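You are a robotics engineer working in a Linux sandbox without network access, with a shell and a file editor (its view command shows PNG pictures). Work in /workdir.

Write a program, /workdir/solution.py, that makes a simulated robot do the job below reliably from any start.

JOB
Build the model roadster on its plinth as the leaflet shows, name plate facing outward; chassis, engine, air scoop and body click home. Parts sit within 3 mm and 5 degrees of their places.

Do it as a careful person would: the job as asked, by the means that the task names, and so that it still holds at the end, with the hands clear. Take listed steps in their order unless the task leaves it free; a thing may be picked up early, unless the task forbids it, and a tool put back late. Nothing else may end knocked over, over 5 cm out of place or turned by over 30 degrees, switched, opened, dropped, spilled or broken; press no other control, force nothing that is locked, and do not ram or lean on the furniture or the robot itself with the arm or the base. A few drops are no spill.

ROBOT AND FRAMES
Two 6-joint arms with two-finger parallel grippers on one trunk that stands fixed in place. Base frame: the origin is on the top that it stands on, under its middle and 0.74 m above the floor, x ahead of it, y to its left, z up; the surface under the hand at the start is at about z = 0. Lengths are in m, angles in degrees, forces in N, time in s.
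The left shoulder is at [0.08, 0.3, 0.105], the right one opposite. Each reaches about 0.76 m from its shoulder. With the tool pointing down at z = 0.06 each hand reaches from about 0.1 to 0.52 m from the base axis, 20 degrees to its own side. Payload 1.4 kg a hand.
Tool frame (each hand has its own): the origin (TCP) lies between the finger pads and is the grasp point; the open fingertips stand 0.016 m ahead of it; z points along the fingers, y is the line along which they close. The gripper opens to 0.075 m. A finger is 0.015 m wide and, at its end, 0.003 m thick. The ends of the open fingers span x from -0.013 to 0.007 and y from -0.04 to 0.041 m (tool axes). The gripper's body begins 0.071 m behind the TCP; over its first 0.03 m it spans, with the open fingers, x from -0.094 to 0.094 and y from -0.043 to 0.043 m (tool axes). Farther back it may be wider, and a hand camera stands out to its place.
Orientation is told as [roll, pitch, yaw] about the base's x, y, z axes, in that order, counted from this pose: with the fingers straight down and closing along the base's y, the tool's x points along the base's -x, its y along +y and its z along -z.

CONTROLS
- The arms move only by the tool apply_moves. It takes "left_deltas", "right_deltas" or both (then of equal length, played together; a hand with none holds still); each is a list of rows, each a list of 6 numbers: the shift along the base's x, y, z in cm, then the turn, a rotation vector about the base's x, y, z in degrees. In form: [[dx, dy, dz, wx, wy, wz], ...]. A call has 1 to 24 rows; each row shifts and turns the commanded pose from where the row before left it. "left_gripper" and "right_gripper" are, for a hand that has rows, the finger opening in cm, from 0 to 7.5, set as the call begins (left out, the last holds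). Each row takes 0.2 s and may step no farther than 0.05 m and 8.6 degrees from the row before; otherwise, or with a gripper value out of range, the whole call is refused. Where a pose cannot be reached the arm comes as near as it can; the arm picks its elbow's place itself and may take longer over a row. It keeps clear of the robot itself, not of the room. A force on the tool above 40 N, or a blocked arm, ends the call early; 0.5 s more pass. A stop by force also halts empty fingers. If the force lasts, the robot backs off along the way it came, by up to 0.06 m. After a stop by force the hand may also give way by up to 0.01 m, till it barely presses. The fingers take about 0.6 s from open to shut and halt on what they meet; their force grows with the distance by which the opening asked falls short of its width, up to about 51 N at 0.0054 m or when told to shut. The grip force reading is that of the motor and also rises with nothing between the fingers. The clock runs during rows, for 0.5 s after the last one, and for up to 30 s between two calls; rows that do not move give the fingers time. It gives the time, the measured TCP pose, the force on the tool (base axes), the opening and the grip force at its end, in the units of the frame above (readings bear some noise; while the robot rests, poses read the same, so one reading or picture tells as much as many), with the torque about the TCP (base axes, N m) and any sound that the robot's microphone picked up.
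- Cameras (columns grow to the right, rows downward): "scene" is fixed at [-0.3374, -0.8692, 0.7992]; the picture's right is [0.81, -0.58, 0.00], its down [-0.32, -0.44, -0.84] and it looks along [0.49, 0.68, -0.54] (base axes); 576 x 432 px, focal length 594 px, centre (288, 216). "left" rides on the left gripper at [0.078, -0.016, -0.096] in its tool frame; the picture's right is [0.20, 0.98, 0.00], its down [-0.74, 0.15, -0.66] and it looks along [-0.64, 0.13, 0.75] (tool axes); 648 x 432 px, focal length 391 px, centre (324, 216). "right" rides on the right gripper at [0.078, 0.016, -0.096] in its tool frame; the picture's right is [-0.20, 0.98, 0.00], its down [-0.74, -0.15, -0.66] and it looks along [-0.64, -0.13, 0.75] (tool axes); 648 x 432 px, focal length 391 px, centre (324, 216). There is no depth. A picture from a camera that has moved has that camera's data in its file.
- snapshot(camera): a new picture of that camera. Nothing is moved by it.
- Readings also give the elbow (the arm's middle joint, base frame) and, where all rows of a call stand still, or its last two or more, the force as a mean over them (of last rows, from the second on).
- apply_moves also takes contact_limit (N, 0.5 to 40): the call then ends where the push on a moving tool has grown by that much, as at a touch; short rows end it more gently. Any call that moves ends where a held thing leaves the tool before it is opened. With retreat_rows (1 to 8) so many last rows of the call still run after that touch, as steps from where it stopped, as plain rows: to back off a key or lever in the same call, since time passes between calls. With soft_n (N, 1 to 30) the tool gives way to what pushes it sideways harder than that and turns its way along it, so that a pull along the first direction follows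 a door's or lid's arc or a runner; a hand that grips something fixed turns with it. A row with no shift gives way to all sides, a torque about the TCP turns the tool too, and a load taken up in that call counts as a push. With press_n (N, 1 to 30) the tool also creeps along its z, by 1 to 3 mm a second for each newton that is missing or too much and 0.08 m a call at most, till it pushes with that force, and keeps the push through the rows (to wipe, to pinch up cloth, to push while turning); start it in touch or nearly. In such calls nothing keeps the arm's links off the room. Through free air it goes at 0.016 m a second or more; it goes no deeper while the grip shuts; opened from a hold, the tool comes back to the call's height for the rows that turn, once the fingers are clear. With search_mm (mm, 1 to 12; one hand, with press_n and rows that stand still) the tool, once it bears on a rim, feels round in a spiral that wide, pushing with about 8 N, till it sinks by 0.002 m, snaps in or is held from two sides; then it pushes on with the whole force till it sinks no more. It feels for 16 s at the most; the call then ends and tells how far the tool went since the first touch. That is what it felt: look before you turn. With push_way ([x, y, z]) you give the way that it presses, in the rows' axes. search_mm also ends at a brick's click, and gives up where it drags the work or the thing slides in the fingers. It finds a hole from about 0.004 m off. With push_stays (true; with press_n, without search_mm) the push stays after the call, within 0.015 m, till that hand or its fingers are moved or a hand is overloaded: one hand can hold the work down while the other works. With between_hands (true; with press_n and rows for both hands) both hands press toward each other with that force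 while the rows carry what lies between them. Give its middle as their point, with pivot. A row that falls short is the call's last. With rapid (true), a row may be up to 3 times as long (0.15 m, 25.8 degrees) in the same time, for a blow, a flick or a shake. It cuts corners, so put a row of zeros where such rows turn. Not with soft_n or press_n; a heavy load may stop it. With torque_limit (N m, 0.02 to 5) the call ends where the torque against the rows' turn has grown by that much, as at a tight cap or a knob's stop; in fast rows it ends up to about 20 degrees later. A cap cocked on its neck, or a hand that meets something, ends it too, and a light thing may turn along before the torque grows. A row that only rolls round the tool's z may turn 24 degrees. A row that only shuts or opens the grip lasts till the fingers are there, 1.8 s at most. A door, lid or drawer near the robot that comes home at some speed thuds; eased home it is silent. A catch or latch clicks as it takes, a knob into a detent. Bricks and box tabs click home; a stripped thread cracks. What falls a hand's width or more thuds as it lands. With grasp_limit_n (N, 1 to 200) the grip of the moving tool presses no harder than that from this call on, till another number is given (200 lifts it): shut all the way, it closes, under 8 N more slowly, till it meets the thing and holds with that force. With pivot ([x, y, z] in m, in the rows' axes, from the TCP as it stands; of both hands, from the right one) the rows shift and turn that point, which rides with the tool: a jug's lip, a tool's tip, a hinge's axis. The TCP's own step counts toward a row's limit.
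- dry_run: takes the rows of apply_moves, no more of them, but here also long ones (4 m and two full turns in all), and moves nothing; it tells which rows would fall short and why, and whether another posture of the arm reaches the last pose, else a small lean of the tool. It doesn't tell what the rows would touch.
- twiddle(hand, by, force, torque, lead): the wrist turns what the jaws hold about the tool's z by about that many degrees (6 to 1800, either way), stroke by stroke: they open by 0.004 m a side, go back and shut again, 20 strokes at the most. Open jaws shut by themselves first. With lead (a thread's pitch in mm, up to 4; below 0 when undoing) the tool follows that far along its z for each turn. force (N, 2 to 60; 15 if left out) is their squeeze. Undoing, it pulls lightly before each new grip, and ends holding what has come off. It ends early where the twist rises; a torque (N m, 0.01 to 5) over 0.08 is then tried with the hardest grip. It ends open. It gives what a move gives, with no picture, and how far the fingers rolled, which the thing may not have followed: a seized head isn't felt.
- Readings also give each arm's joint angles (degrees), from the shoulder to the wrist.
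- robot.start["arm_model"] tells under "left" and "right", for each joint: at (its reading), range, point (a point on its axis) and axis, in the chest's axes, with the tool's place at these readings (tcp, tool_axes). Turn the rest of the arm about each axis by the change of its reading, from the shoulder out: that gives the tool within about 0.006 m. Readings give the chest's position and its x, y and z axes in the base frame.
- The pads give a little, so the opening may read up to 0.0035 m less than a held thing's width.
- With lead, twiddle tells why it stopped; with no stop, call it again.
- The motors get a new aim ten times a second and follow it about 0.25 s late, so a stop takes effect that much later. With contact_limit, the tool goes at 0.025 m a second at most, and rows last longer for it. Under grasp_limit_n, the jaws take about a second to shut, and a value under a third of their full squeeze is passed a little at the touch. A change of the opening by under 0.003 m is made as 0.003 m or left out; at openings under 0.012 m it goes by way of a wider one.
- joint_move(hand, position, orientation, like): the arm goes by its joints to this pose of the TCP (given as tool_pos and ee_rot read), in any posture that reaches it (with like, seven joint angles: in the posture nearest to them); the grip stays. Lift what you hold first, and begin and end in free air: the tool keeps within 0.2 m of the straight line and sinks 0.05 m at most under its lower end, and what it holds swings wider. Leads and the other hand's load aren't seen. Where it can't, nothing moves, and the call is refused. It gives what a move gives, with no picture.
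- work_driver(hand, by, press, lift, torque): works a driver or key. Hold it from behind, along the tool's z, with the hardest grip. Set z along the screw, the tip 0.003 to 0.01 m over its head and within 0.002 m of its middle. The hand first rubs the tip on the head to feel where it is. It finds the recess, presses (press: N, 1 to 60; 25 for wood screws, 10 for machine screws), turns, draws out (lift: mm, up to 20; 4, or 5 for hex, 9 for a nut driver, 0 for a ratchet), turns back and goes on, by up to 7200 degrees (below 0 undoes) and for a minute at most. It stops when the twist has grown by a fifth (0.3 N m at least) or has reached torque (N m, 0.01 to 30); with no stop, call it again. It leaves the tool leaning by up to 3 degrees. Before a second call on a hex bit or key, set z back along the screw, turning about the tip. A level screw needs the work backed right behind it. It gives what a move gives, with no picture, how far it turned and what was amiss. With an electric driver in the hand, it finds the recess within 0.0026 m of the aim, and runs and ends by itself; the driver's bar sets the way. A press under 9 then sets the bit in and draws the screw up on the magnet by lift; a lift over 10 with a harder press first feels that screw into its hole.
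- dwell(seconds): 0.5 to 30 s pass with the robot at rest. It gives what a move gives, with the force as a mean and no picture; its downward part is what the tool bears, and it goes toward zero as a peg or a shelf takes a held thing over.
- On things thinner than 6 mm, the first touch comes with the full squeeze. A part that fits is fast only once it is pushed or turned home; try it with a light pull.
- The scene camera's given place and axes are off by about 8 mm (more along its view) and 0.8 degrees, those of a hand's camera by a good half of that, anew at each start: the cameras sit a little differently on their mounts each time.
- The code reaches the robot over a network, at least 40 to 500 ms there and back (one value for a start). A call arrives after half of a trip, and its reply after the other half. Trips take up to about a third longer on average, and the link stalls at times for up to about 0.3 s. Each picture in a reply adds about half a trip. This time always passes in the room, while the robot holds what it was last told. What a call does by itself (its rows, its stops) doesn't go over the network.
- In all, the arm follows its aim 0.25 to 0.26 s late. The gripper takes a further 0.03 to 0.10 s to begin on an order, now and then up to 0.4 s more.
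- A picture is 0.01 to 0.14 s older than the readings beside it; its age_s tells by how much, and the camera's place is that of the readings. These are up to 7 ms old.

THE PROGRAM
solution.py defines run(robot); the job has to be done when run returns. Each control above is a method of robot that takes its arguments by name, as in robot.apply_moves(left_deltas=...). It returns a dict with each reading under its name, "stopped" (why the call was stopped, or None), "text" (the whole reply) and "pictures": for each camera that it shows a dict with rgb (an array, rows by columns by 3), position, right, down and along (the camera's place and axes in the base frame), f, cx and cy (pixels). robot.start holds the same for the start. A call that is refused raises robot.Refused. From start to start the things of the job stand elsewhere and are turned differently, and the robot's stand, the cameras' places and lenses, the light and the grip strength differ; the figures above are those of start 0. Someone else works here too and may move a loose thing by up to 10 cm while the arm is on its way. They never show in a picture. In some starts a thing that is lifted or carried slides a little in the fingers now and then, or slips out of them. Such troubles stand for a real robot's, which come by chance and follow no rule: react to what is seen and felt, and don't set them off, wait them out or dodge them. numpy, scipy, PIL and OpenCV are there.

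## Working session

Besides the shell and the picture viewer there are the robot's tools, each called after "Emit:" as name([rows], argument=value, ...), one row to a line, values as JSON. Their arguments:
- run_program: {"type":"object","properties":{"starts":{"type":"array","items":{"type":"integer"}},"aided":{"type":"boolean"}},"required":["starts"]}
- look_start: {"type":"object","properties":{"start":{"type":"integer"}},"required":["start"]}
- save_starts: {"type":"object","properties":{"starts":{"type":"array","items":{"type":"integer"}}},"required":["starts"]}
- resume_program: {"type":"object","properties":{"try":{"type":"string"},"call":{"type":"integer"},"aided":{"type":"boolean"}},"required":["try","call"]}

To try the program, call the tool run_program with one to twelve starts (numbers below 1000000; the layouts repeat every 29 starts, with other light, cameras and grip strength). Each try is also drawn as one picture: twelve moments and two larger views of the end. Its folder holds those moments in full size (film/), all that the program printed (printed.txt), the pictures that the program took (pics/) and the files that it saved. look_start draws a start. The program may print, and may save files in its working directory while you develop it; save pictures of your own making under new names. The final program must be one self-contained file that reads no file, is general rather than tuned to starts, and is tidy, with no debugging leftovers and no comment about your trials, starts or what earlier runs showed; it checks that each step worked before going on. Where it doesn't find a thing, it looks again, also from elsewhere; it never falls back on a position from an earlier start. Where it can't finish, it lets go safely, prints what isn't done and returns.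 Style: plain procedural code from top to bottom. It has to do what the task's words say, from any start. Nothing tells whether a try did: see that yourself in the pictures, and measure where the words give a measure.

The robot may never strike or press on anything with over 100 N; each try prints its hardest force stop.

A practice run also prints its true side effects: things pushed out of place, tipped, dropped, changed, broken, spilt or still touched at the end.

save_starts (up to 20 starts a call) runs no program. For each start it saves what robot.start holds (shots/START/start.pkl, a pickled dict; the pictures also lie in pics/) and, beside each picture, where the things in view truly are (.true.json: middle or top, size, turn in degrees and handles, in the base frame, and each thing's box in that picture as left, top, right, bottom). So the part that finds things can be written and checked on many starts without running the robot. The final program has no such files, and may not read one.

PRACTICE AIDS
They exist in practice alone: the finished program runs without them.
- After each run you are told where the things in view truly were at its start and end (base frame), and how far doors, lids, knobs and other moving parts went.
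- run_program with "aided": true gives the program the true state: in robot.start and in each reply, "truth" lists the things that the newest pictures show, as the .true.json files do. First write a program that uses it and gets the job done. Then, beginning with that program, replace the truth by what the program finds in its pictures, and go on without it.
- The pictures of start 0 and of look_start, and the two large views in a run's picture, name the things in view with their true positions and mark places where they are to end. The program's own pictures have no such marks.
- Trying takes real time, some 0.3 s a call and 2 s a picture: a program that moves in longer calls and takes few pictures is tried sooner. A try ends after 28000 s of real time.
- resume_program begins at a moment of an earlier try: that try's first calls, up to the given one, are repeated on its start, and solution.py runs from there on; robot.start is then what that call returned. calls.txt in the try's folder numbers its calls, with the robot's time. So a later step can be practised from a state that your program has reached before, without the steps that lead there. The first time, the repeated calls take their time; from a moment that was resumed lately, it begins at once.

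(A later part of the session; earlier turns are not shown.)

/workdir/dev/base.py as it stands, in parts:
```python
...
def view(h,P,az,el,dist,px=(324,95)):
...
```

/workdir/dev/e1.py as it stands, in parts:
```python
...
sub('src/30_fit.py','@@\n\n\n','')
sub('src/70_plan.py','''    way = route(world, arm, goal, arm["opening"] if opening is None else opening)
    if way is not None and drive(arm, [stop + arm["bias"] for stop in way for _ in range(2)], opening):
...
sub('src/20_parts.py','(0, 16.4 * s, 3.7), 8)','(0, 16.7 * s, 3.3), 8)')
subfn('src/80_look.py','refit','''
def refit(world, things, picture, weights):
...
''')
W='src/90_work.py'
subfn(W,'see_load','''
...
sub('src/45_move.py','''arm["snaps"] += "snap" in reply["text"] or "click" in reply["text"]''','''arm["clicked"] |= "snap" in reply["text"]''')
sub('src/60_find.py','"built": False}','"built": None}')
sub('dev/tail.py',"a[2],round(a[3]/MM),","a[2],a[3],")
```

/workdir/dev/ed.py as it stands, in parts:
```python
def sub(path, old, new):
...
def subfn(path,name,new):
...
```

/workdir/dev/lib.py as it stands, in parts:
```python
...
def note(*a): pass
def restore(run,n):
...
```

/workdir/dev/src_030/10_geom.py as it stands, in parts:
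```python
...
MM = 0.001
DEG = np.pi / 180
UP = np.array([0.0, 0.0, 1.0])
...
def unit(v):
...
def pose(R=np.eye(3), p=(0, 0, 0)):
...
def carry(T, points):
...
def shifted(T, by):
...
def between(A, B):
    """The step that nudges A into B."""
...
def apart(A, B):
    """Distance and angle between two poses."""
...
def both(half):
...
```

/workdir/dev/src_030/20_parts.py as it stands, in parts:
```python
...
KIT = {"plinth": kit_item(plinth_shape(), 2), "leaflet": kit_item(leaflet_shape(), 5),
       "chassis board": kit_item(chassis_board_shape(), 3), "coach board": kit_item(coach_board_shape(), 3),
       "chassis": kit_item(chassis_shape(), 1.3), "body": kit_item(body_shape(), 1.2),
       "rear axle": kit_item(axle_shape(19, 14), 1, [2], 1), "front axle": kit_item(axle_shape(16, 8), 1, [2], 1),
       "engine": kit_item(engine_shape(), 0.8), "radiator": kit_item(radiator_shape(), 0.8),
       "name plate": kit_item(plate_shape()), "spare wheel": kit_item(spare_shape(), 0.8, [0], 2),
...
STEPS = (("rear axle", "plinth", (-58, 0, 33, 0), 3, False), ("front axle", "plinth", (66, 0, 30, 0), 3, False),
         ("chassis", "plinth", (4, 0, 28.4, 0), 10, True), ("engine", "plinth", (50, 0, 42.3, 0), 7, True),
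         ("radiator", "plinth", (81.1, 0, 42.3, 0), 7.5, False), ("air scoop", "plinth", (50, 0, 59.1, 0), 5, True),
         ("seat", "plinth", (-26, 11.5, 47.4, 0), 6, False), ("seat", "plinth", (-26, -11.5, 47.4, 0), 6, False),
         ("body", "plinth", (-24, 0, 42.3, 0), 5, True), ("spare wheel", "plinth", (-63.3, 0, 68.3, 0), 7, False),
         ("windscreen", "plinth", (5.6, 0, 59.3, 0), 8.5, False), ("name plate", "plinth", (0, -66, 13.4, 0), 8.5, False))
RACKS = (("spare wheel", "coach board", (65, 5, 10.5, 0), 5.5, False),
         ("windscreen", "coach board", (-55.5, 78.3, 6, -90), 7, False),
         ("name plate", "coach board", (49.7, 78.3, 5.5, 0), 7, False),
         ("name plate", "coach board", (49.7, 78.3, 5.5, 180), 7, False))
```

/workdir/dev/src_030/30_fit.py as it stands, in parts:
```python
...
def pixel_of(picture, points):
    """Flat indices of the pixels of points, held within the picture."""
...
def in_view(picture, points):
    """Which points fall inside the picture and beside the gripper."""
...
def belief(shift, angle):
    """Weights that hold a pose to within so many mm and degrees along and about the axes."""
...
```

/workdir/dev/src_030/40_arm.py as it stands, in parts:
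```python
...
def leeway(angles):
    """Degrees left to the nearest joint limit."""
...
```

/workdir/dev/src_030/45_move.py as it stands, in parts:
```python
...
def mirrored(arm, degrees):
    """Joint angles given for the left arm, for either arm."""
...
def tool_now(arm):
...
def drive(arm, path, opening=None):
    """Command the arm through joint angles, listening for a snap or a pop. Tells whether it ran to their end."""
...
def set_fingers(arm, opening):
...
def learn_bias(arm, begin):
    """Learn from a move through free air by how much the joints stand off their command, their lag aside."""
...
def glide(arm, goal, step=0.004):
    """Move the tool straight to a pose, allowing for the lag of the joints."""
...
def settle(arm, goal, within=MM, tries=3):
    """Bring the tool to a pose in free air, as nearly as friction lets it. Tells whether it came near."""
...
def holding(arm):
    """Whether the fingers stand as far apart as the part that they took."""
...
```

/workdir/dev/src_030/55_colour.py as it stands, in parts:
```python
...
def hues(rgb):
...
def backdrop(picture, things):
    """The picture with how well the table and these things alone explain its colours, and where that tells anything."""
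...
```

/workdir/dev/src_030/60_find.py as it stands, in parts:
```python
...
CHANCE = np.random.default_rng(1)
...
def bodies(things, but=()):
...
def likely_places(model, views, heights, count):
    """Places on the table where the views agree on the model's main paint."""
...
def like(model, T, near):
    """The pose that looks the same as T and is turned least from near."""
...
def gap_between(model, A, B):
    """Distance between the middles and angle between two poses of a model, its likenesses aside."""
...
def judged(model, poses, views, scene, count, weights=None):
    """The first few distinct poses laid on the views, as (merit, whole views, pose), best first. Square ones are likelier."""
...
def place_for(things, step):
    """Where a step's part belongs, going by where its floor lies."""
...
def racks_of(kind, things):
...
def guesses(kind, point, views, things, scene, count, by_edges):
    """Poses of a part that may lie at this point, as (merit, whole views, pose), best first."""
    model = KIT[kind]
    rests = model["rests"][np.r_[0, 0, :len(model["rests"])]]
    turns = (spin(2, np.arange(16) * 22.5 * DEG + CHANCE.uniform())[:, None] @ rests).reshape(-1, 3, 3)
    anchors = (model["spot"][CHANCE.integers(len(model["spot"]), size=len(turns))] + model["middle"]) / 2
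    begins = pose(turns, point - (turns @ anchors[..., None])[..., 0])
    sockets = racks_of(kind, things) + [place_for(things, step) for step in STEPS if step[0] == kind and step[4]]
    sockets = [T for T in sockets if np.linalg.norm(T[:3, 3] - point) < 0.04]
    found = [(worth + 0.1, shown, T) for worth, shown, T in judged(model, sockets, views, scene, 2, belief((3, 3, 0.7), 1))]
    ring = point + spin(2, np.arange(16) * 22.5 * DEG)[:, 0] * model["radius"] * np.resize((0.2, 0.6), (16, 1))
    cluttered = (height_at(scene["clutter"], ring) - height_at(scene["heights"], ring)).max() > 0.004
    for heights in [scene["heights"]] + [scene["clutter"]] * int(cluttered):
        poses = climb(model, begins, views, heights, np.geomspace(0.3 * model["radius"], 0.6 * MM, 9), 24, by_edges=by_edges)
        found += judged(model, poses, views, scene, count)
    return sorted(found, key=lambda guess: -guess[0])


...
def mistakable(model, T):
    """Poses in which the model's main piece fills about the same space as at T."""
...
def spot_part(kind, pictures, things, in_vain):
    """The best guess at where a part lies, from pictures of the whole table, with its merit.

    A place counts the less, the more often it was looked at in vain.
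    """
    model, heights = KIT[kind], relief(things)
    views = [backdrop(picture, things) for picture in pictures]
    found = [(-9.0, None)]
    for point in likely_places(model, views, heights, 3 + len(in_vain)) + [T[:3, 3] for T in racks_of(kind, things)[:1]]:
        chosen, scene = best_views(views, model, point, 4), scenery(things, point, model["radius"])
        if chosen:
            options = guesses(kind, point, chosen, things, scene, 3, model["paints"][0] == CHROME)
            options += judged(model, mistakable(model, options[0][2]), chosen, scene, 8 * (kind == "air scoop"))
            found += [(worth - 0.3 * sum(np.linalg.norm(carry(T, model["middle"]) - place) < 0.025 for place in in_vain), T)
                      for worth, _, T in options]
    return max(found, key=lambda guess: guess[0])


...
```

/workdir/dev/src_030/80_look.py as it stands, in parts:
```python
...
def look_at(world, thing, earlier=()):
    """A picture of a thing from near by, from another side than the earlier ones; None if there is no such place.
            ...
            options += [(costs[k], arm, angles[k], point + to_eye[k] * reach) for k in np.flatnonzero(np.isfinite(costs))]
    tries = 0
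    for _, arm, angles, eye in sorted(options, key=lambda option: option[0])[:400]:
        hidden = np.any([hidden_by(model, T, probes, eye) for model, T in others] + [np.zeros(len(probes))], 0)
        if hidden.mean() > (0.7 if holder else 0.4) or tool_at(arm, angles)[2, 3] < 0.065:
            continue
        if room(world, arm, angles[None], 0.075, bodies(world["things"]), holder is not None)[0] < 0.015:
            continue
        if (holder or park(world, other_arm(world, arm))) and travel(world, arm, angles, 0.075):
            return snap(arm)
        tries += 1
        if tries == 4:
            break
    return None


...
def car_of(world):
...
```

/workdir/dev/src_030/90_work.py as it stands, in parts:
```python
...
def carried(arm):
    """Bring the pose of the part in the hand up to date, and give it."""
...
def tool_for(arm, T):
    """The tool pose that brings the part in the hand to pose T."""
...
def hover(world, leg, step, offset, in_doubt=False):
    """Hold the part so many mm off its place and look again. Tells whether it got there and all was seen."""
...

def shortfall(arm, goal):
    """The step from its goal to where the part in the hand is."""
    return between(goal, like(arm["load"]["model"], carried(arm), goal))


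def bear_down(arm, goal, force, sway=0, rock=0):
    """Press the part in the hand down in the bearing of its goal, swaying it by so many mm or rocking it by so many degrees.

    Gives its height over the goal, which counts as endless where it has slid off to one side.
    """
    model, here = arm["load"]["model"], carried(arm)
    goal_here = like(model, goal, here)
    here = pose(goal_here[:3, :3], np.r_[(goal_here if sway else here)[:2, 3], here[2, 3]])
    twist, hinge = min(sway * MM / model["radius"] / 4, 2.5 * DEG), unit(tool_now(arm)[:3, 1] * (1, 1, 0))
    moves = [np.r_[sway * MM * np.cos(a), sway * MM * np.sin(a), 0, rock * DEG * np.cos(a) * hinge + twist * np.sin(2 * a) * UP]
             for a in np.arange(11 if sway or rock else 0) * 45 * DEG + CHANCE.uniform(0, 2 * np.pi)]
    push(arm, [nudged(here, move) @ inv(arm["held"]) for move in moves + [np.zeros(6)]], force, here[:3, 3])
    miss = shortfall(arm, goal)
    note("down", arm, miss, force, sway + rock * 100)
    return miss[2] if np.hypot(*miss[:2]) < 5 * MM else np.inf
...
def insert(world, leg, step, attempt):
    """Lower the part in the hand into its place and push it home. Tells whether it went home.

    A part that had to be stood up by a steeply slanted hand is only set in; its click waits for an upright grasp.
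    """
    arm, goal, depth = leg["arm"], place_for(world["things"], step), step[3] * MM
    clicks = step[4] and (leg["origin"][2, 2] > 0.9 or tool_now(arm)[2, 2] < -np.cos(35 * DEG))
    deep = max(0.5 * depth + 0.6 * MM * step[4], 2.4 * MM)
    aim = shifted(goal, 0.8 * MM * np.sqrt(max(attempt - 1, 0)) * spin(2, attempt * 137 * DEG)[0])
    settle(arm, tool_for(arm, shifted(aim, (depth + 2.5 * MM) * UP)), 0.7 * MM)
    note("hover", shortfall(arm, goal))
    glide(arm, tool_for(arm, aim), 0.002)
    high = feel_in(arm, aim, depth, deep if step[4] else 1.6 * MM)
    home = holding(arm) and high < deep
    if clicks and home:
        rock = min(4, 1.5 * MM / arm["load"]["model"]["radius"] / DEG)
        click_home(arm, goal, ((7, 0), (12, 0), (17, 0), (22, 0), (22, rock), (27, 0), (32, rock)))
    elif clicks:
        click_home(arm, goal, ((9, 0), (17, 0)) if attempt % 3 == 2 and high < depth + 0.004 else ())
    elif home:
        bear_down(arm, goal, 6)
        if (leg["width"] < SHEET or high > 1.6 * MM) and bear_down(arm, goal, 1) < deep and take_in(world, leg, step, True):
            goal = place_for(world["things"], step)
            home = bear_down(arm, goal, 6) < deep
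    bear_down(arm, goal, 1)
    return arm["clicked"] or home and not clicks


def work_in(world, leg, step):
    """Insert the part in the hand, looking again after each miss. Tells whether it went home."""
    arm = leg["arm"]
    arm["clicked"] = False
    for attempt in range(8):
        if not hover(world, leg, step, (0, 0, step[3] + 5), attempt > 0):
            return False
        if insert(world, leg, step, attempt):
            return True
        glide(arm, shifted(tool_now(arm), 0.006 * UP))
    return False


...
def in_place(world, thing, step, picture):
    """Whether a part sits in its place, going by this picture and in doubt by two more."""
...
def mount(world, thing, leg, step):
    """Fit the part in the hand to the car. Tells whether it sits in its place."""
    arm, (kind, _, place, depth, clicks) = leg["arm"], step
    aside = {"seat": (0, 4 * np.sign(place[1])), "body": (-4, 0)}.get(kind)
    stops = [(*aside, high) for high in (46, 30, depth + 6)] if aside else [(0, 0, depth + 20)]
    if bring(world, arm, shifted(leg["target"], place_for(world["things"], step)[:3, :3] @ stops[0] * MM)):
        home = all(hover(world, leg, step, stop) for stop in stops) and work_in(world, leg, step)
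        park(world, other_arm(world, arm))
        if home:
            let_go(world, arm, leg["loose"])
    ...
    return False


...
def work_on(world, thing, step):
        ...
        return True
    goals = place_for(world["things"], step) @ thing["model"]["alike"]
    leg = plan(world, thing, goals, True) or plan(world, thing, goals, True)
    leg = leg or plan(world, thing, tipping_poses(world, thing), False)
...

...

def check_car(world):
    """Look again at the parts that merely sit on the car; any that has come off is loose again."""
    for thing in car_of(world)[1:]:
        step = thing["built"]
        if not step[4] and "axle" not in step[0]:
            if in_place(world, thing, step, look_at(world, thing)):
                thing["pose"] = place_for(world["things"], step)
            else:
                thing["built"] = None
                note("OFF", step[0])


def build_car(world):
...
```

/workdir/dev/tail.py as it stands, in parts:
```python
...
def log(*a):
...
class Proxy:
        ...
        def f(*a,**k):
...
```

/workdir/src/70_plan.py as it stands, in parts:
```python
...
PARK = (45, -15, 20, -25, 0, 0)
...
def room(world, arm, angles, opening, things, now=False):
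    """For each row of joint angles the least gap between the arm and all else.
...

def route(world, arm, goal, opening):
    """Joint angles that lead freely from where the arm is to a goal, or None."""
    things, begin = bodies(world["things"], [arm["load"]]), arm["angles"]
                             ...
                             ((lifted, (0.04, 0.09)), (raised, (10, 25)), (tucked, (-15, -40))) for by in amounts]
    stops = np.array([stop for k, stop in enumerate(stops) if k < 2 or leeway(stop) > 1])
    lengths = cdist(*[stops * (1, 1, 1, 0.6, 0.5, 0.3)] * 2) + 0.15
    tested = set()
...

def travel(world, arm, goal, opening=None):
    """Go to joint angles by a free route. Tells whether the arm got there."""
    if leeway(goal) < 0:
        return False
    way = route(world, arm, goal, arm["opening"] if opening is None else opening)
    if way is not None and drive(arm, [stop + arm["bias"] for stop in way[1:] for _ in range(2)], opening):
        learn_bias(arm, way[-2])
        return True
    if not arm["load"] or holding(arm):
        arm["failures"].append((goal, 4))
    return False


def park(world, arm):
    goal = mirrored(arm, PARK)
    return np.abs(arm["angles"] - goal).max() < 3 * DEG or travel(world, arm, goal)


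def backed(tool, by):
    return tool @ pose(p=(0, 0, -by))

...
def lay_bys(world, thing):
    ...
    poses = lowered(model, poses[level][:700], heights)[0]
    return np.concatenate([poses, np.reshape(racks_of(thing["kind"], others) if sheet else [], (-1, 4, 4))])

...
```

View /tmp/a.png

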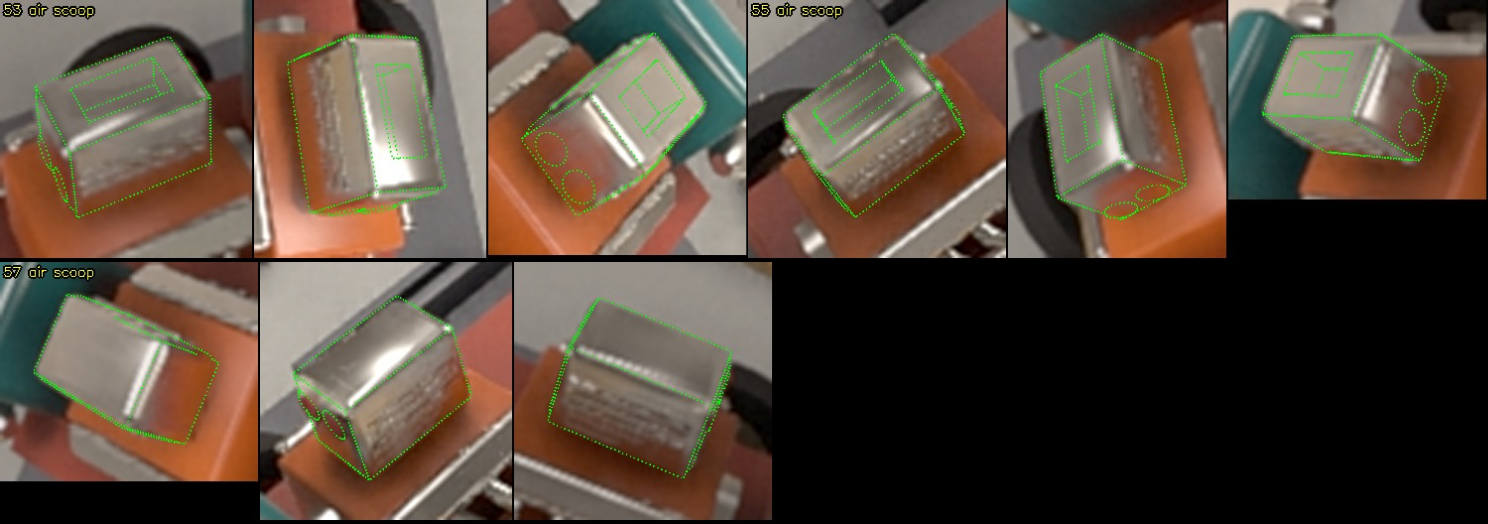

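```bash
cd /workdir/dev; cat > /tmp/e.py <<'EOF'
from ed import *
sub('src/70_plan.py','''def route(world, arm, goal, opening):
    """Joint angles that lead freely from where the arm is to a goal, or None."""''','''def route(world, arm, goal, opening, strays):
    """Joint angles that lead freely from where the arm is to a goal, or None. So many stops near each end are picked by chance."""''')
sub('src/70_plan.py','''    stops = np.array([stop for k, stop in enumerate(stops) if k < 2 or leeway(stop) > 1])
''','''    stops += [CHANCE.normal(end, spread * DEG) for end in (begin, goal) for spread in np.linspace(4, 30, strays)]
    stops = np.array([stop for k, stop in enumerate(stops) if k < 2 or leeway(stop) > 1])
    stops = stops[room(world, arm, stops, opening, things, True) > min(*ends, 0.016) - 0.002]
''')
subfn('src/70_plan.py','travel','''
def travel(world, arm, goal, opening=None):
    """Go to joint angles by a free route. Tells whether the arm got there.

    The fingers take a new opening as the arm sets off or, if they lack the room to open there, at the goal.
    """
    if leeway(goal) < 0:
        return False
    span = arm["opening"] if opening is None else opening
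    if span > arm["opening"] + 0.003 and room(world, arm, arm["angles"][None], span, bodies(world["things"]), True)[0] < 0.012:
        return travel(world, arm, goal) and set_fingers(arm, opening)
    way = route(world, arm, goal, span, 0)
    way = route(world, arm, goal, span, 40) if way is None else way
    if way is not None and drive(arm, [stop + arm["bias"] for stop in way[1:] for _ in range(2)], opening):
        learn_bias(arm, way[-2])
        return True
    if not arm["load"] or holding(arm):
        arm["failures"].append((goal, 4))
    return False
''')
sub('src/60_find.py','''    sockets = racks_of(kind, things) + [place_for(things, step) for step in STEPS if step[0] == kind and step[4]]
    sockets = [T for T in sockets if np.linalg.norm(T[:3, 3] - point) < 0.04]
    found = [(worth + 0.1, shown, T) for worth, shown, T in judged(model, sockets, views, scene, 2, belief((3, 3, 0.7), 1))]
''','''    racks, places = ([T for T in poses_of(kind, steps, things) if np.linalg.norm(T[:3, 3] - point) < 0.04]
                     for steps in (RACKS, STEPS))
    found = [(worth + 0.1, shown, T) for worth, shown, T in judged(model, racks, views, scene, 2, belief((3, 3, 0.7), 1))]
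    found += judged(model, places, views, scene, 2, belief(2, 4))
''')
subfn('src/60_find.py','racks_of','''
def poses_of(kind, steps, things):
    """Where these steps have parts of this kind."""
    return [place_for(things, step) for step in steps if step[0] == kind]
''')
sub('src/60_find.py','''    for point in likely_places(model, views, heights, 3 + len(in_vain)) + [T[:3, 3] for T in racks_of(kind, things)[:1]]:
''','''    racks = [T[:3, 3] for T in poses_of(kind, RACKS, things)[:1]]
    for point in likely_places(model, views, heights, 3 + len(in_vain)) + racks:
''')
sub('src/70_plan.py','racks_of(thing["kind"], others) if sheet','poses_of(thing["kind"], RACKS, others) if sheet')
subfn('src/90_work.py','check_car','''
def check_car(world):
    """Look again at the parts that merely sit on the car; any that is seen to have come off is loose again."""
    for thing in car_of(world)[1:]:
        step = thing["built"]
        picture = not step[4] and "axle" not in step[0] and look_at(world, thing)
        if picture and in_place(world, thing, step, picture):
            thing["pose"] = place_for(world["things"], step)
        elif picture:
            thing["built"] = None
            note("OFF", step[0])
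''')
EOF
PYTHONPATH=. python /tmp/e.py; cat > /tmp/q.py <<'EOF'
exec(open("/workdir/dev/lib.py").read())
import time,re
d,w,pics=restore('031_start138',178);d2,w2,p2=restore('031_start138',180)
L,R=w['arms']
for p in pics: p['arm']['angles']=p['angles']
R['opening']=.003
for k in range(6):
    t=time.time();r=route(w,L,mirrored(L,PARK),.075,40);print(None if r is None else (r[1:-1]/DEG).round().tolist(),round(time.time()-t,1))
print(open('/workdir/src/55_colour.py').read().split('def hues')[1][:500])
def dots(view,T,f):
    patch = [(0, 0, 0), (0, 1, 0), (0, -1, 0), (0, 0, 1), (0, 0, -1)]
    points = carry(T, (np.array([(11.2, y, z) for z in (10.5, 4.2) for y in both(3.1)])[:, None] + patch) * MM)
    facing = unit(view["pose"][:3, 3] - T[:3, 3]) @ T[:3, 0]
    if facing < 0.2 or not in_view(view, points).all(): return 0.0
    redness = f(hues(view["rgb"].reshape(-1, 3)[pixel_of(view, points)]).mean(1))
    return 2 * facing * np.clip((redness[:2].min() - redness[2:].max() - 0.04) / 0.2, -1, 1)
F=[lambda h:h[:,0],lambda h:(h[:,0]-h[:,1]).clip(0),lambda h:(h[:,0]-1.4*h[:,1].clip(0)).clip(0)]
m=KIT['air scoop']
for rd in sorted(glob.glob('/workdir/runs/031*')+glob.glob('/workdir/runs/029*')):
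    name=os.path.basename(rd)
    for n in re.findall(r'inspect air scoop #(\d+)',open(rd+'/log.txt').read()):
        d,w,pics=restore(name,int(n));T=d['T'];V=[backdrop(p,[]) for p in pics]
        alts=[A for A in mistakable(m,T) if apart(A,T)[1]>.1]
        print(name[9:],n,*[f"{sum(dots(v,T,f) for v in V):.1f}/{max(sum(dots(v,A,f) for v in V) for A in alts):.1f}" for f in F],end=' | ')
EOF
python /tmp/q.py
```

```text
[[-66.0, -66.0, 40.0, -33.0, 29.0, 46.0]] 12.4
[[-66.0, -71.0, 63.0, -45.0, 25.0, 60.0], [42.0, -20.0, 25.0, -21.0, 6.0, -0.0]] 9.0
[[-66.0, -69.0, 66.0, -51.0, 30.0, 47.0], [13.0, -24.0, 22.0, -6.0, -25.0, 34.0]] 12.5
[[-90.0, -71.0, 58.0, -54.0, 28.0, 57.0], [46.0, -28.0, 17.0, -19.0, -2.0, 11.0]] 20.0
[[-60.0, -78.0, 38.0, -34.0, 9.0, 77.0]] 11.4
[[-69.0, -50.0, 60.0, -56.0, 30.0, 42.0], [-71.0, -50.0, 39.0, -40.0, 32.0, 27.0], [45.0, -40.0, 25.0, -15.0, 0.0, 0.0]] 15.0
(rgb):
    logs = LOGS[rgb]
    return np.stack([logs[..., 0] - logs[..., 1], logs[..., 1] - logs[..., 2], logs[..., 1]], -1)


def find_grey(arm, pictures):
    """Find how this camera shows the table: the commonest colour on it."""
    points = np.mgrid[0.08:0.6:0.008, -0.55:0.55:0.008, :1].reshape(3, -1).T
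    seen = np.vstack([hues(cv2.blur(p["rgb"], (5, 5)).reshape(-1, 3)[pixel_of(p, points[in_view(p, points)])]) for p in pictures])
    counts, a, b = np.histogram2d(seen[:, 0], seen[:, 1], 
101 62 1.0/-0.1 0.9/-0.2 0.9/-0.2 | 102 42 1.3/0.0 1.3/-0.2 1.3/-0.2 | 104 42 2.4/-0.1 2.4/-0.1 2.4/-0.1 | 104 44 1.2/-0.2 1.3/-0.3 1.3/-0.3 | 104 48 0.9/0.0 0.9/0.0 0.9/0.0 | 104 84 1.3/0.0 1.3/0.0 1.3/0.0 | 105 65 1.3/-0.2 1.3/-0.2 1.3/-0.2 | 105 69 1.3/-0.1 1.3/-0.2 1.3/-0.2 | 112 44 1.6/-0.2 1.6/-0.2 1.6/-0.2 | 112 46 1.0/0.2 1.0/-0.3 1.0/-0.3 | 112 50 0.9/-0.2 0.9/-0.3 0.9/-0.3 | 87 42 0.0/0.0 0.0/0.0 0.0/0.0 | 87 43 1.7/-0.1 1.5/-0.2 1.0/-0.2 | 88 51 0.8/-0.2 0.8/-0.2 0.6/-0.2 | 89 55 0.7/-0.3 0.7/-0.3 0.7/-0.3 | 91 47 0.0/0.0 0.0/0.0 0.0/0.0 | 91 48 0.5/-0.4 0.5/-0.5 0.5/-0.5 | 93 46 2.3/0.0 2.3/0.0 1.9/0.0 | 95 49 0.0/0.0 0.0/0.0 0.0/0.0 | 95 50 0.9/-0.5 0.6/-0.5 -0.1/-0.2 | 99 50 1.0/-0.3 1.0/-0.4 1.0/-0.4 | 99 54 1.4/0.0 1.4/0.0 1.4/0.0 | 116 48 1.6/-0.3 1.6/-0.2 1.0/-0.2 | 117 48 0.8/-0.2 0.8/-0.2 0.8/-0.2 | 118 42 0.8/-0.2 0.8/-0.3 0.8/-0.3 | 121 42 1.4/-0.3 1.4/-0.4 1.4/-0.4 | 126 48 1.1/-0.3 1.1/-0.5 1.1/-0.5 | 128 42 1.2/-0.3 1.2/-0.3 1.2/-0.3 | 128 46 1.1/0.0 1.1/-0.3 1.1/-0.3 | 128 53 0.0/0.4 0.1/1.2 0.1/1.2 | 130 43 1.0/-0.2 1.0/-0.2 1.0/-0.2 | 133 46 1.4/-0.2 1.4/-0.2 1.4/-0.2 | 133 50 0.6/-0.0 0.6/-0.2 0.0/-0.1 | 133 61 1.3/0.0 1.3/0.0 1.3/0.0 | 134 67 -0.1/-0.1 -0.1/-0.1 -0.1/-0.1 | 134 68 1.0/-0.3 1.0/-0.5 0.3/-0.3 | 134 69 0.4/-0.6 -0.4/-0.5 -0.4/-0.5 | 134 71 0.8/-0.3 -0.3/-0.2 -0.3/-0.2 | 134 75 1.2/-0.2 1.2/-0.2 0.6/-0.2 | 138 43 2.7/0.0 2.7/0.0 2.7/0.0 | 140 42 0.0/0.1 0.0/0.0 0.0/0.0 | 141 42 1.1/0.2 1.1/-0.3 1.1/-0.3 | 141 46 0.0/0.0 0.0/0.0 0.0/0.0 | 141 53 1.4/0.0 0.7/0.0 -0.5/0.0 | 141 55 1.7/0.0 0.6/0.0 -0.8/0.0 | 141 57 0.3/0.6 0.7/1.3 0.7/1.3 | 
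```

```bash
cd /workdir/dev; cat > /tmp/e.py <<'EOF'
from ed import *
sub('src/70_plan.py','def travel(world, arm, goal, opening=None):','def travel(world, arm, goal, opening=None, strays=40):')
sub('src/70_plan.py','return travel(world, arm, goal) and set_fingers','return travel(world, arm, goal, None, strays) and set_fingers')
sub('src/70_plan.py','way = route(world, arm, goal, span, 40) if way is None else way','way = route(world, arm, goal, span, strays) if way is None and strays else way')
sub('src/70_plan.py','''    """Joint angles that lead freely from where the arm is to a goal, or None. So many stops near each end are picked by chance."""''','''    """Joint angles that lead freely from where the arm is to a goal, or None. Strays are stops picked by chance near each end."""''')
sub('src/80_look.py','and travel(world, arm, angles, 0.075):','and travel(world, arm, angles, 0.075, 0):')
sub('src/90_work.py','''def shortfall(arm, goal):
    """The step from its goal to where the part in the hand is."""
    return between(goal, like(arm["load"]["model"], carried(arm), goal))
''','''def shortfall(arm, goal):
    """The step from its goal to where the part in the hand is."""
    return between(goal, like(arm["load"]["model"], carried(arm), goal))


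def thread(world, leg, step, stops):
    """Take the part in the hand down past its neighbours from stop to stop. Tells whether it got down without catching."""
    arm = leg["arm"]
    for k, stop in enumerate(stops):
        if not hover(world, leg, step, stop):
            return False
        aim = place_for(world["things"], step) @ pose(p=np.multiply(stop, MM))
        if k > 0 and shortfall(arm, aim)[2] > 3 * MM:
            note("CAUGHT")
            return False
        if k + 1 < len(stops):
            settle(arm, tool_for(arm, aim), MM, 2)
    return True
''')
sub('src/90_work.py','home = all(hover(world, leg, step, stop) for stop in stops) and work_in(world, leg, step)','home = any(thread(world, leg, step, stops) for _ in range(3)) and work_in(world, leg, step)')
sub('src/90_work.py','''    A part that had to be stood up by a steeply slanted hand is only set in; its click waits for an upright grasp.
''','''    By a steeply slanted hand a part is only set in; its click waits for the next grasp.
''')
sub('src/90_work.py','''(leg["origin"][2, 2] > 0.9 or tool_now(arm)[2, 2] < -np.cos(35 * DEG))''','''(apart(leg["origin"], goal)[0] < 0.01 or tool_now(arm)[2, 2] < -np.cos(35 * DEG))''')
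sub('src/90_work.py','''    goals = place_for(world["things"], step) @ thing["model"]["alike"]
''','''    place = place_for(world["things"], step)
    if step[4] and gap_between(thing["model"], thing["pose"], place)[0] < 3.5 * MM:  # so low it can only stand in its socket
        thing["pose"] = place
    goals = place @ thing["model"]["alike"]
''')
EOF
PYTHONPATH=. python /tmp/e.py; cd ../runs; awk '/DONE engine/,/DONE air/' 031_start134/log.txt | cut -c1-170 | grep -v "refit plinth"
```

```text
[203 76s] DONE engine
[211 82s] inspect radiator #36 [503. 264.   6.] yaw 43 up [1.0, 0.02, -0.02] [(0.61, 0), (0.54, 3), (0.48, 179), (0.45, 178)] 2.8
[217 91s] inspect radiator #37 [502. 266.   6.] yaw 22 up [1.0, 0.01, -0.06] [(0.54, 0), (0.4, 179), (0.34, 179), (0.32, 179)] 4.8
[217 112s] PLAN radiator left ('lay-by', (array([201., -56.,   6.]), 'yaw', 115, 'up', [1.0, 0.0, 0.0])) width 30 tilt 3 0
[219 112s]   refit radiator #38 0.68 [-0.9  1.3 -0.1  0.2 -0.2  0.7]
[226 112s]   gripped 29.0 of 30.0 [-0.2  0.3  1.9 -0.2 -0.  -0. ]
[229 113s]   load #39 0.62 [ 0.5  0.1 -0.   0.1 -1.9  0. ]
[232 115s]   load #40 0.59 [-0.   0.1  0.  -0.1  0.2  0. ]
[248 119s] inspect radiator #41 [199. -54.   6.] yaw 174 up [1.0, -0.0, 0.0] [(0.83, 0), (0.76, 179), (0.47, 89), (0.44, 89)] 3.2
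[252 127s] inspect radiator #42 [199. -54.   6.] yaw 86 up [1.0, 0.0, 0.0] [(1.08, 0), (0.94, 179), (0.62, 88), (0.58, 90)] 5.4
[252 130s] PLAN radiator right final width 30 tilt 29 59
[254 130s]   refit radiator #43 0.84 [ 0.5  0.1 -0.1  0.2  0.1 -0.1]
[258 130s]   gripped 28.3 of 30.0 [-0.1  0.1 -0.  -0.4  0.1  0.2]
[261 131s]   load #44 0.41 [ 0.1 -0.3 -0.   0.2 -8.7 -0.2]
[265 132s]   load #45 0.57 [ 3.3 -0.  -0.   0.   0.  -0.1]
[271 134s]   load #47 0.41 [ 0.2  0.   0.   0.1 -0.8 -0.1]
[317 160s] survey [('chass', 371, 343), ('coach', 358, -208), ('plint', 355, 86), ('leafl', 613, 43), ('body', 291, -235), ('radia', 193, -37), ('name ', 446, -241), ('sp
[325 165s] inspect radiator #48 [192. -37.   6.] yaw 43 up [1.0, 0.0, 0.0] [(1.23, 0), (1.06, 179), (0.73, 89), (0.72, 90)] 3.2
[325 167s] PLAN radiator right final width 30 tilt 29 60
[327 167s]   refit radiator #49 0.85 [ 0.8  0.2 -0.   0.2  0.2 -0.4]
[334 167s]   gripped 28.7 of 30.0 [ 0.1 -0.4  0.6  0.1 -0.1 -0.3]
[337 168s]   load #50 0.75 [ 3.   0.1  0.2 -0.5 -2.   0.7]
[341 168s]   load #51 0.77 [-0.2 -0.   0.1 -0.2 -2.1  0. ]
[343 169s]   load #53 0.73 [ 0.  -0.1  0.1 -0.1  0.9  0.1]
[346 170s]   hover [-0.9 -1.2  9.  -0.3  0.2 -0.1]
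[348 170s]   down 3 0 [ 0.4  1.8  7.4 -0.  -0.1  0.1] 28.7
[349 170s]   down 3 5 [ 0.7  0.4  7.4 -0.  -0.2  0. ] 28.7
[350 170s]   down 2 7 [-0.1  0.8  8.   0.1 -0.  -0.1] 28.7
[351 170s]   down 2.5 10 [-5.5 -7.5  0.9 -2.   1.2  0.9] 28.7
[352 170s]   down 1 0 [-5.2 -8.1  1.   0.   0.1  0.2] 28.7
[359 171s]   load #55 0.77 [ 0.  -0.  -0.   0.1  0.3 -0.1]
[404 197s] survey [('chass', 371, 343), ('coach', 358, -208), ('plint', 356, 86), ('leafl', 613, 43), ('body', 291, -235), ('radia', 194, -35), ('name ', 446, -241), ('sp
[412 201s] inspect radiator #56 [193. -37.   7.] yaw 67 up [1.0, 0.01, 0.01] [(1.1, 0), (0.95, 179), (0.62, 89), (0.62, 89)] 1.9
[412 202s] PLAN radiator right final width 30 tilt 29 60
[416 202s]   refit radiator #57 0.85 [ 0.7  1.1 -0.3  0.3  0.1  0. ]
[423 202s]   gripped 28.7 of 30.0 [-0.6  0.5  1.7 -0.1 -0.1 -0.3]
[426 203s]   load #58 0.8 [ 4.1 -0.1  3.4  0.4  1.7 -0.6]
[431 204s]   load #59 0.84 [-0.   0.1  0.1  0.1 -0.7 -0.1]
[433 204s]   load #61 0.81 [-0.  -0.   0.   0.  -0.6  0. ]
[434 204s]   hover [ 0.  -0.2  9.   0.  -0.1 -0.1]
[436 204s]   down 3 0 [-0.  -0.3 -0.  -0.5  0.1 -0. ] 28.7
[437 204s]   down 6 0 [-0.7 -0.2 -0.9 -0.4  0.3  0. ] 28.7
[438 204s]   down 1 0 [-0.5  0.6  0.5  0.1 -0.1 -0.1] 28.7
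[444 205s]   check #64 [0.63, 0.53, 0.54, 0.49, 0.56, 0.57] [ 1.3  0.4 -0.3 -0.   0.9 -3.4]
[449 207s]   check #66 [0.68, 0.48, 0.53, 0.53, 0.59, 0.62] [-0.4  0.  -0.  -0.   1.4 -0.6]
[449 207s] DONE radiator
[457 213s] inspect air scoop #67 [191. -79.   7.] yaw -88 up [0.0, 0.0, 1.0] [(-0.47, 0), (-0.51, 60), (-0.53, 64), (-0.56, 63)] 2.5
[491 241s] survey [('chass', 371, 343), ('coach', 358, -208), ('plint', 356, 87), ('leafl', 613, 43), ('body', 291, -235), ('name ', 446, -241), ('spare', 376, -271), ('s
[502 247s] inspect air scoop #68 [254. 380.   5.] yaw 84 up [-0.05, -0.15, 0.99] [(1.17, 0), (0.48, 89), (0.43, 177), (0.4, 179)] 2.5
[502 260s] PLAN air scoop none
[539 302s] survey [('chass', 371, 343), ('coach', 358, -208), ('plint', 356, 87), ('leafl', 613, 43), ('body', 291, -235), ('name ', 446, -241), ('spare', 376, -270), ('s
[550 312s] inspect air scoop #69 [253. 380.   6.] yaw 84 up [-0.06, -0.15, 0.99] [(1.18, 0), (0.42, 177), (0.38, 179), (0.38, 87)] 2.5
[550 322s] PLAN air scoop left ('lay-by', (array([459., 325.,  13.]), 'yaw', 179, 'up', [0.0, 0.0, 1.0])) width 22 tilt 9 0
[554 322s]   refit air scoop #70 0.52 [ 2.2  1.8  0.1  0.1  0.4 -2.7]
[566 326s] inspect air scoop #71 [252. 381.   8.] yaw 84 up [-0.02, 0.02, 1.0] [(1.43, 0), (0.71, 179), (0.69, 179), (0.69, 178)] 2.5
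[566 332s] PLAN air scoop left ('lay-by', (array([298., 267.,  13.]), 'yaw', 89, 'up', [0.0, 0.0, 1.0])) width 22 tilt 8 7
[569 332s]   refit air scoop #72 0.55 [1.1 0.2 0.1 0.2 0.2 2.8]
[573 332s]   gripped 21.3 of 22.2 [-0.7  0.3 -0.   0.  -0.2 -0. ]
[576 332s]   load #73 0.68 [-1.4  0.1  0.   0.2 -2.7 -0.3]
[578 333s]   load #74 0.73 [-0.1  0.   0.   0.2 -0.  -0.3]
[591 336s] inspect air scoop #75 [295. 268.  13.] yaw 90 up [-0.0, 0.0, 1.0] [(1.51, 0), (0.89, 179), (0.86, 178), (0.83, 178)] 2.5
[591 337s] PLAN air scoop left final width 14 tilt 0 0
[596 337s]   refit air scoop #76 0.55 [ 0.8 -2.7  0.3  0.   0.7 -0.3]
[601 337s]   gripped 13.3 of 13.8 [ 0.2 -0.1 -1.5  0.4  0.1 -0.1]
[604 338s]   load #77 0.67 [ 0.2  0.3 -0.1 -0.   1.5  0.2]
[606 339s]   load #78 0.56 [0.3 0.  0.  0.1 1.7 0.1]
[608 341s]   load #80 0.57 [-0.   0.   0.   0.   0.2  0. ]
[611 342s]   hover [-0.4 -0.5  6.9  0.   0.3  0. ]
[613 342s]   down 3 0 [-0.6 -0.2  2.4  0.   0.2 -0.1] 13.3
[614 342s]   down 7 0 [-0.5  0.1  1.8  0.   0.1 -0.1] 13.3
[615 342s]   down 12 0 [ 0.7  1.1 -2.3  0.5 -0.  -0.1] 13.3
[616 342s]    !! ['heard: snap'] None
[616 342s]   down 17 0 [ 0.6  1.2 -3.8  0.5 -0.  -0.1] 13.3
[617 342s]   down 9.350000000000001 0 [ 0.7  1.1 -3.2  0.3 -0.3 -0. ] 13.3
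[618 342s]   down 3.4000000000000004 0 [ 0.5  0.8 -2.1 -0.1 -0.4  0. ] 13.3
[619 342s]   down 1 0 [ 0.6  1.  -1.7 -0.  -0.3 -0. ] 13.3
[623 342s] DONE air scoop
```

```bash
cd /workdir/dev; cat > /tmp/e.py <<'EOF'
from ed import *
sub('src/90_work.py','''        glide(arm, shifted(tool_now(arm), 0.006 * UP))
''','''        high = shortfall(arm, place_for(world["things"], step))[2]
        glide(arm, shifted(tool_now(arm), max((step[3] + 5) * MM - high, 0.005) * UP))
''')
EOF
PYTHONPATH=. python /tmp/e.py; cd ../runs; awk '/PLAN air/,/DONE air/' 031_start116/log.txt | cut -c1-110 | grep -v "refit plinth"; awk '/PLAN air/,/DONE air/' 029_start87/log.txt | cut -c1-110 | grep -v "refit plinth"
```

```text
[257 99s] PLAN air scoop left final width 22 tilt 7 7
[259 99s]   refit air scoop #49 0.7 [ 0.4  0.2 -0.1  0.1  0.3  0.5]
[265 99s]   gripped 21.2 of 22.2 [ 0.8 -1.2 -0.2  0.1 -0.   0.1]
[268 100s]   load #50 0.6 [-1.8 -0.1  0.   0.1  4.5 -0.2]
[272 102s]   load #51 0.66 [-0.1 -0.1  0.   0.   3.8 -0.1]
[274 103s]   load #53 0.67 [-0.1  0.1  0.  -0.2  2.3  0.3]
[276 104s]   hover [ 0.4  0.2  7.4 -0.4 -0.   0.1]
[278 104s]   down 3 0 [-0.8 -0.   2.1 -0.1 -0.1 -0. ] 21.2
[279 104s]   down 7 0 [-0.7  0.1  1.2  0.1 -0.  -0. ] 21.2
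[280 104s]   down 12 0 [-0.9  0.5 -0.1  0.4  0.1 -0. ] 21.2
[281 104s]   down 17 0 [-0.6  1.3 -0.6  0.6 -0.   0. ] 21.2
[282 104s]   down 22 0 [-1.5  3.4 -2.6  1.   0.2 -0. ] 21.2
[283 104s]   down 22 400 [-2.4  3.2 -2.6  0.2  0.  -0.1] 21.2
[284 104s]   down 27 0 [-2.9  4.4 -6.3  0.7  0.3 -0.2] 21.2
[285 104s]   down 1 0 [-0.8 -0.   0.9 -0.9 -0.5 -0.2] 21.2
[288 105s]   load #55 0.66 [ 0.  -0.   0.  -0.2  1.1  0.2]
[291 108s]   load2 #58 0.58 [ 0.7 -0.1 -1.   0.   0.7  0.2]
[292 108s]   hover [0.3 0.4 7.3 0.3 0.1 0.1]
[294 108s]   down 3 0 [-0.7  0.2  5.6 -0.1 -0.1 -0.2] 21.2
[295 108s]   down 3 5 [-0.   0.6  2.3  0.4  0.2 -0.1] 21.2
[296 108s]   down 7 0 [-0.2  0.9  0.6  0.2  0.1 -0.1] 21.2
[297 108s]   down 12 0 [-0.2  1.   0.1  0.1 -0.  -0.1] 21.2
[298 108s]   down 17 0 [-0.6  1.7 -0.2  0.3  0.1 -0.2] 21.2
[299 108s]   down 22 0 [-1.7  4.  -2.7  0.8  0.3 -0.2] 21.2
[300 108s]   down 22 400 [-1.5  3.9 -2.   0.2 -0.4 -0.3] 21.2
[301 108s]   down 27 0 [-2.1  5.8 -6.4  0.9 -0.1 -0.3] 21.2
[302 108s]   down 1 0 [-0.1  0.6  1.3 -1.4 -1.1 -0.3] 21.2
[306 109s]   load #59 0.7 [-0.1 -0.   0.  -0.2 -0.2  0.2]
[309 113s]   load2 #62 0.61 [ 0.   0.  -0.1  0.  -0.   0.2]
[311 113s]   hover [ 0.4  0.6  8.  -0.1 -0.   0.1]
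[313 113s]   down 3 0 [-0.1 -0.3  4.2  0.1  0.1  0.1] 21.2
[314 113s]   down 3 5 [-0.4 -0.1  2.7  0.1  0.1  0.1] 21.2
[315 113s]   down 7 0 [-0.6  0.9  2.1  0.3  0.2  0.1] 21.2
[316 113s]   down 12 0 [-1.5  0.9  0.1  0.4  0.3  0. ] 21.2
[317 113s]   down 17 0 [-1.6  1.3 -0.2  0.5  0.3 -0. ] 21.2
[318 113s]   down 22 0 [-2.8  3.8 -2.1  0.9  0.3 -0.1] 21.2
[319 113s]   down 22 400 [-3.9  3.2 -2.1  0.1  0.5 -0.5] 21.2
[320 113s]   down 1 0 [-1.2  0.1  1.6 -0.8 -0.5 -0.1] 21.2
[323 114s]   load #63 0.65 [-0.  -0.   0.  -0.1  0.2  0.1]
[326 117s]   load2 #66 0.6 [ 0.5  0.1 -0.7 -0.1  0.4  0.2]
[329 118s]   hover [ 0.5 -1.3  7.3 -0.1  0.1 -0. ]
[331 118s]   down 3 0 [ 0.5  0.1  6.3  0.1 -0.2  0.1] 21.2
[332 118s]   down 3 5 [ 1.2 -0.1  4.8 -0.1 -0.2  0. ] 21.2
[333 118s]   down 2 7 [-3.   1.6  3.3  1.   0.5 -0.4] 21.2
[334 118s]   down 2.5 10 [-3.6  0.7  3.4  0.5  0.6 -0.3] 21.2
[335 118s]   down 1 0 [-3.  -0.1  3.4  0.3  0.5 -0.2] 21.2
[338 118s]   load #67 0.69 [-0.1 -0.1  0.  -0.  -0.5  0. ]
[340 122s]   load2 #70 0.64 [  0.6   0.    0.3   0.  -11.1   0. ]
[341 122s]   hover [-1.5 -0.1  7.7  0.1 -0.2 -0.2]
[343 122s]   down 3 0 [-0.1  0.4  3.5  0.1 -0.2  0. ] 21.2
[344 122s]   down 3 5 [ 0.2  0.2  4.6  0.1 -0.4 -0.5] 21.2
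[345 122s]   down 2 7 [ 1.5 -0.3  1.   0.5 -0.4 -0.4] 21.2
[346 122s]   down 7 0 [ 0.   0.  -0.1  0.6 -0.4 -0.4] 21.2
[347 122s]   down 12 0 [ 0.2  0.4 -0.6  0.2 -0.6 -0.4] 21.2
[348 122s]    !! ['heard: snap'] None
[348 122s]   down 17 0 [ 0.4  0.4 -1.9  0.3 -0.5 -0.3] 21.2
[349 122s]   down 9.350000000000001 0 [ 0.3  0.1 -1.3  0.1 -0.6 -0.2] 21.2
[350 123s]   down 3.4000000000000004 0 [ 0.7  0.1 -0.6 -0.1 -0.4 -0.1] 21.2
[351 123s]   down 1 0 [ 0.8 -0.  -0.4 -0.1 -0.4 -0.1] 21.2
[358 124s] DONE air scoop
[282 149s] PLAN air scoop left final width 22 tilt 7 7
[284 149s]   refit air scoop #44 0.69 [ 0.7  0.3 -0.1  0.2  0.1  0.1]
[289 149s]   gripped 21.1 of 22.2 [-0.3 -0.4  0.4 -0.   0.1 -0.1]
[292 150s]   load #45 0.61 [-0.5 -0.1  0.   0.2  6.5 -0.3]
[295 151s]   load #46 0.81 [-0.1 -0.   0.   0.1  1.2 -0.1]
[297 152s]   load #48 0.72 [-0.  -0.   0.  -0.1  0.8  0.1]
[298 152s]   hover [-0.2 -0.2  7.4 -0.   0.3 -0.1]
[300 152s]   down 3 0 [ 0.4  0.   1.5 -0.   0.1  0.1] 21.1
[301 152s]   down 7 0 [0.4 0.5 0.5 0.1 0.  0.1] 21.1
[302 152s]   down 12 0 [ 0.6  0.9 -0.7  0.3  0.   0.1] 21.1
[303 152s]   down 17 0 [ 0.4  1.2 -1.1  0.4  0.1  0.1] 21.1
[304 152s]   down 22 0 [-0.1  2.7 -2.5  0.5  0.   0.1] 21.1
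[305 152s]   down 22 400 [ 1.1  2.4 -1.7 -0.2 -0.8  0. ] 21.1
[306 152s]   down 27 0 [-0.7  5.1 -7.1  1.3  0.2 -0.1] 21.1
[307 152s]   down 1 0 [ 0.5  0.1  0.4 -1.1 -0.5 -0.1] 21.1
[310 153s]   load #50 0.73 [-0.  -0.  -0.  -0.   0.4 -0. ]
[313 157s]   load2 #53 0.66 [ 0.1  0.  -0.2  0.  -0.1 -0. ]
[314 157s]   hover [ 0.1  0.2  8.3 -0.1  0.   0.2]
[316 157s]   down 3 0 [-0.2 -0.3  2.2  0.1  0.  -0. ] 21.1
[317 157s]   down 7 0 [-0.2 -0.1  0.8  0.3  0.1 -0. ] 21.1
[318 157s]   down 12 0 [-0.3  0.5 -0.   0.3  0.1 -0. ] 21.1
[319 157s]   down 17 0 [-0.3  0.8 -0.5  0.5  0.1 -0. ] 21.1
[320 157s]   down 22 0 [-0.4  1.3 -1.1  0.3 -0.  -0.1] 21.1
[321 157s]   down 22 400 [-1.4  2.4 -2.4  0.5  0.2 -0.2] 21.1
[322 157s]   down 27 0 [-2.4  4.3 -6.3  0.8  0.4 -0.2] 21.1
[323 157s]    !! ['heard: snap'] None
[323 157s]   down 32 400 [ 0.   5.3 -9.1  0.4 -0.7 -0. ] 21.1
[324 157s]   down 1 0 [ 1.9 -0.2 -1.  -1.6 -0.9  0. ] 21.1
[330 158s] DONE air scoop
```

```bash
cd /workdir/dev; cat > /tmp/q.py <<'EOF'
import glob,re,os
for rd in sorted(glob.glob('/workdir/runs/031*')+glob.glob('/workdir/runs/029*')+glob.glob('/workdir/runs/027*')):
    on=False;out=[]
    for l in open(rd+'/log.txt'):
        if 'PLAN' in l or 'DONE' in l:
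            if on: print(os.path.basename(rd)[9:],*out)
            on='PLAN air' in l and 'final' in l;out=[' '.join(l.split()[-4:])];c=0
        if on and ' load' in l:
            v=re.search(r'\[([^\]]*)\]\s*$',l).group(1).split();c+=float(v[4]);out.append(('+' if 'load2' in l else '')+f'{c:.0f}')
        if on and 'hover' in l: out.append('v')
        if on and 'down' in l: f=l.split()[3]
        if on and 'snap' in l: out.append('*'+f)
EOF
python /tmp/q.py
```

```text
45 22 22 cost 2.4 -0 -1 -1 v *12
48 0 0 cost 0.4 3 3 3 v *12
49 7 7 cost 0.9 -0 2 1 v *12
52 14 14 cost 1.2 2 1 0 v *12
53 29 44 cost 7.4 -2 -3 -4 v -4 +-4 v *17
55 0 0 cost 0.3 2 6 5 v *22
56 0 0 cost 0.2 0 0 0 v *12
57 14 15 cost 1.2 3 3 2 v *12
65 0 0 cost 0.4 -0 -1 -2 v *12
80 27 44 cost 7.5 6 3 -0 v -0 +3 v *12
101 14 tilt 7 7 -0 -0 -0 v *12
102 14 tilt 0 0 -0 1 0 v *17
104 22 tilt 30 60 -2 -11 -12 v -8 +-10 v -11 +-12 v -10 +-10 v -12 +-12 v -11 +-11 v -11 +-11 v -12 +-11 v -11
104 14 tilt 0 0 1 -2 -2 v *12
105 14 tilt 7 7 -2 -1 3 v *22
112 22 tilt 30 60 -0 1 -0 v *12
87 22 tilt 7 7 6 8 8 v 9 +9 v *27
88 14 tilt 0 0 0 1 2 v *12
89 14 tilt 0 0 -1 -1 -5 v *7
91 22 tilt 7 7 -0 3 6 v 4 +4 v *12
93 22 tilt 14 15 -2 1 -0 v *12
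95 22 tilt 7 7 2 2 2 v *12
99 22 tilt 30 59 -0 1 1 v *7
116 22 tilt 7 7 4 8 11 v 12 +12 v 12 +12 v 12 +13 v 12 +1 v *12
117 14 tilt 2 0 1 1 1 v *12
118 14 tilt 0 0 1 -0 3 v *12
121 14 tilt 7 7 2 5 -0 v *12
126 14 tilt 7 7 -1 1 0 v *12
128 22 tilt 29 59 -2 1 -0 v
128 14 tilt 10 7 1 2 2 v *12
130 14 tilt 7 7 0 0 -0 v *12
133 22 tilt 37 52 -4 -3 -3 v -4 +-2
133 14 tilt 0 0 -2 -1 -1 v *12
134 14 tilt 0 0 2 3 3 v *12
138 22 tilt 30 52 -4 -2 -1 v 5 +6 v 6 +-1 v *12
140 22 tilt 29 44 -1 1 -0 v *7
141 22 tilt 37 52 1 1 -1 v
141 14 tilt 15 15 -2 -0 -8 v *22
```

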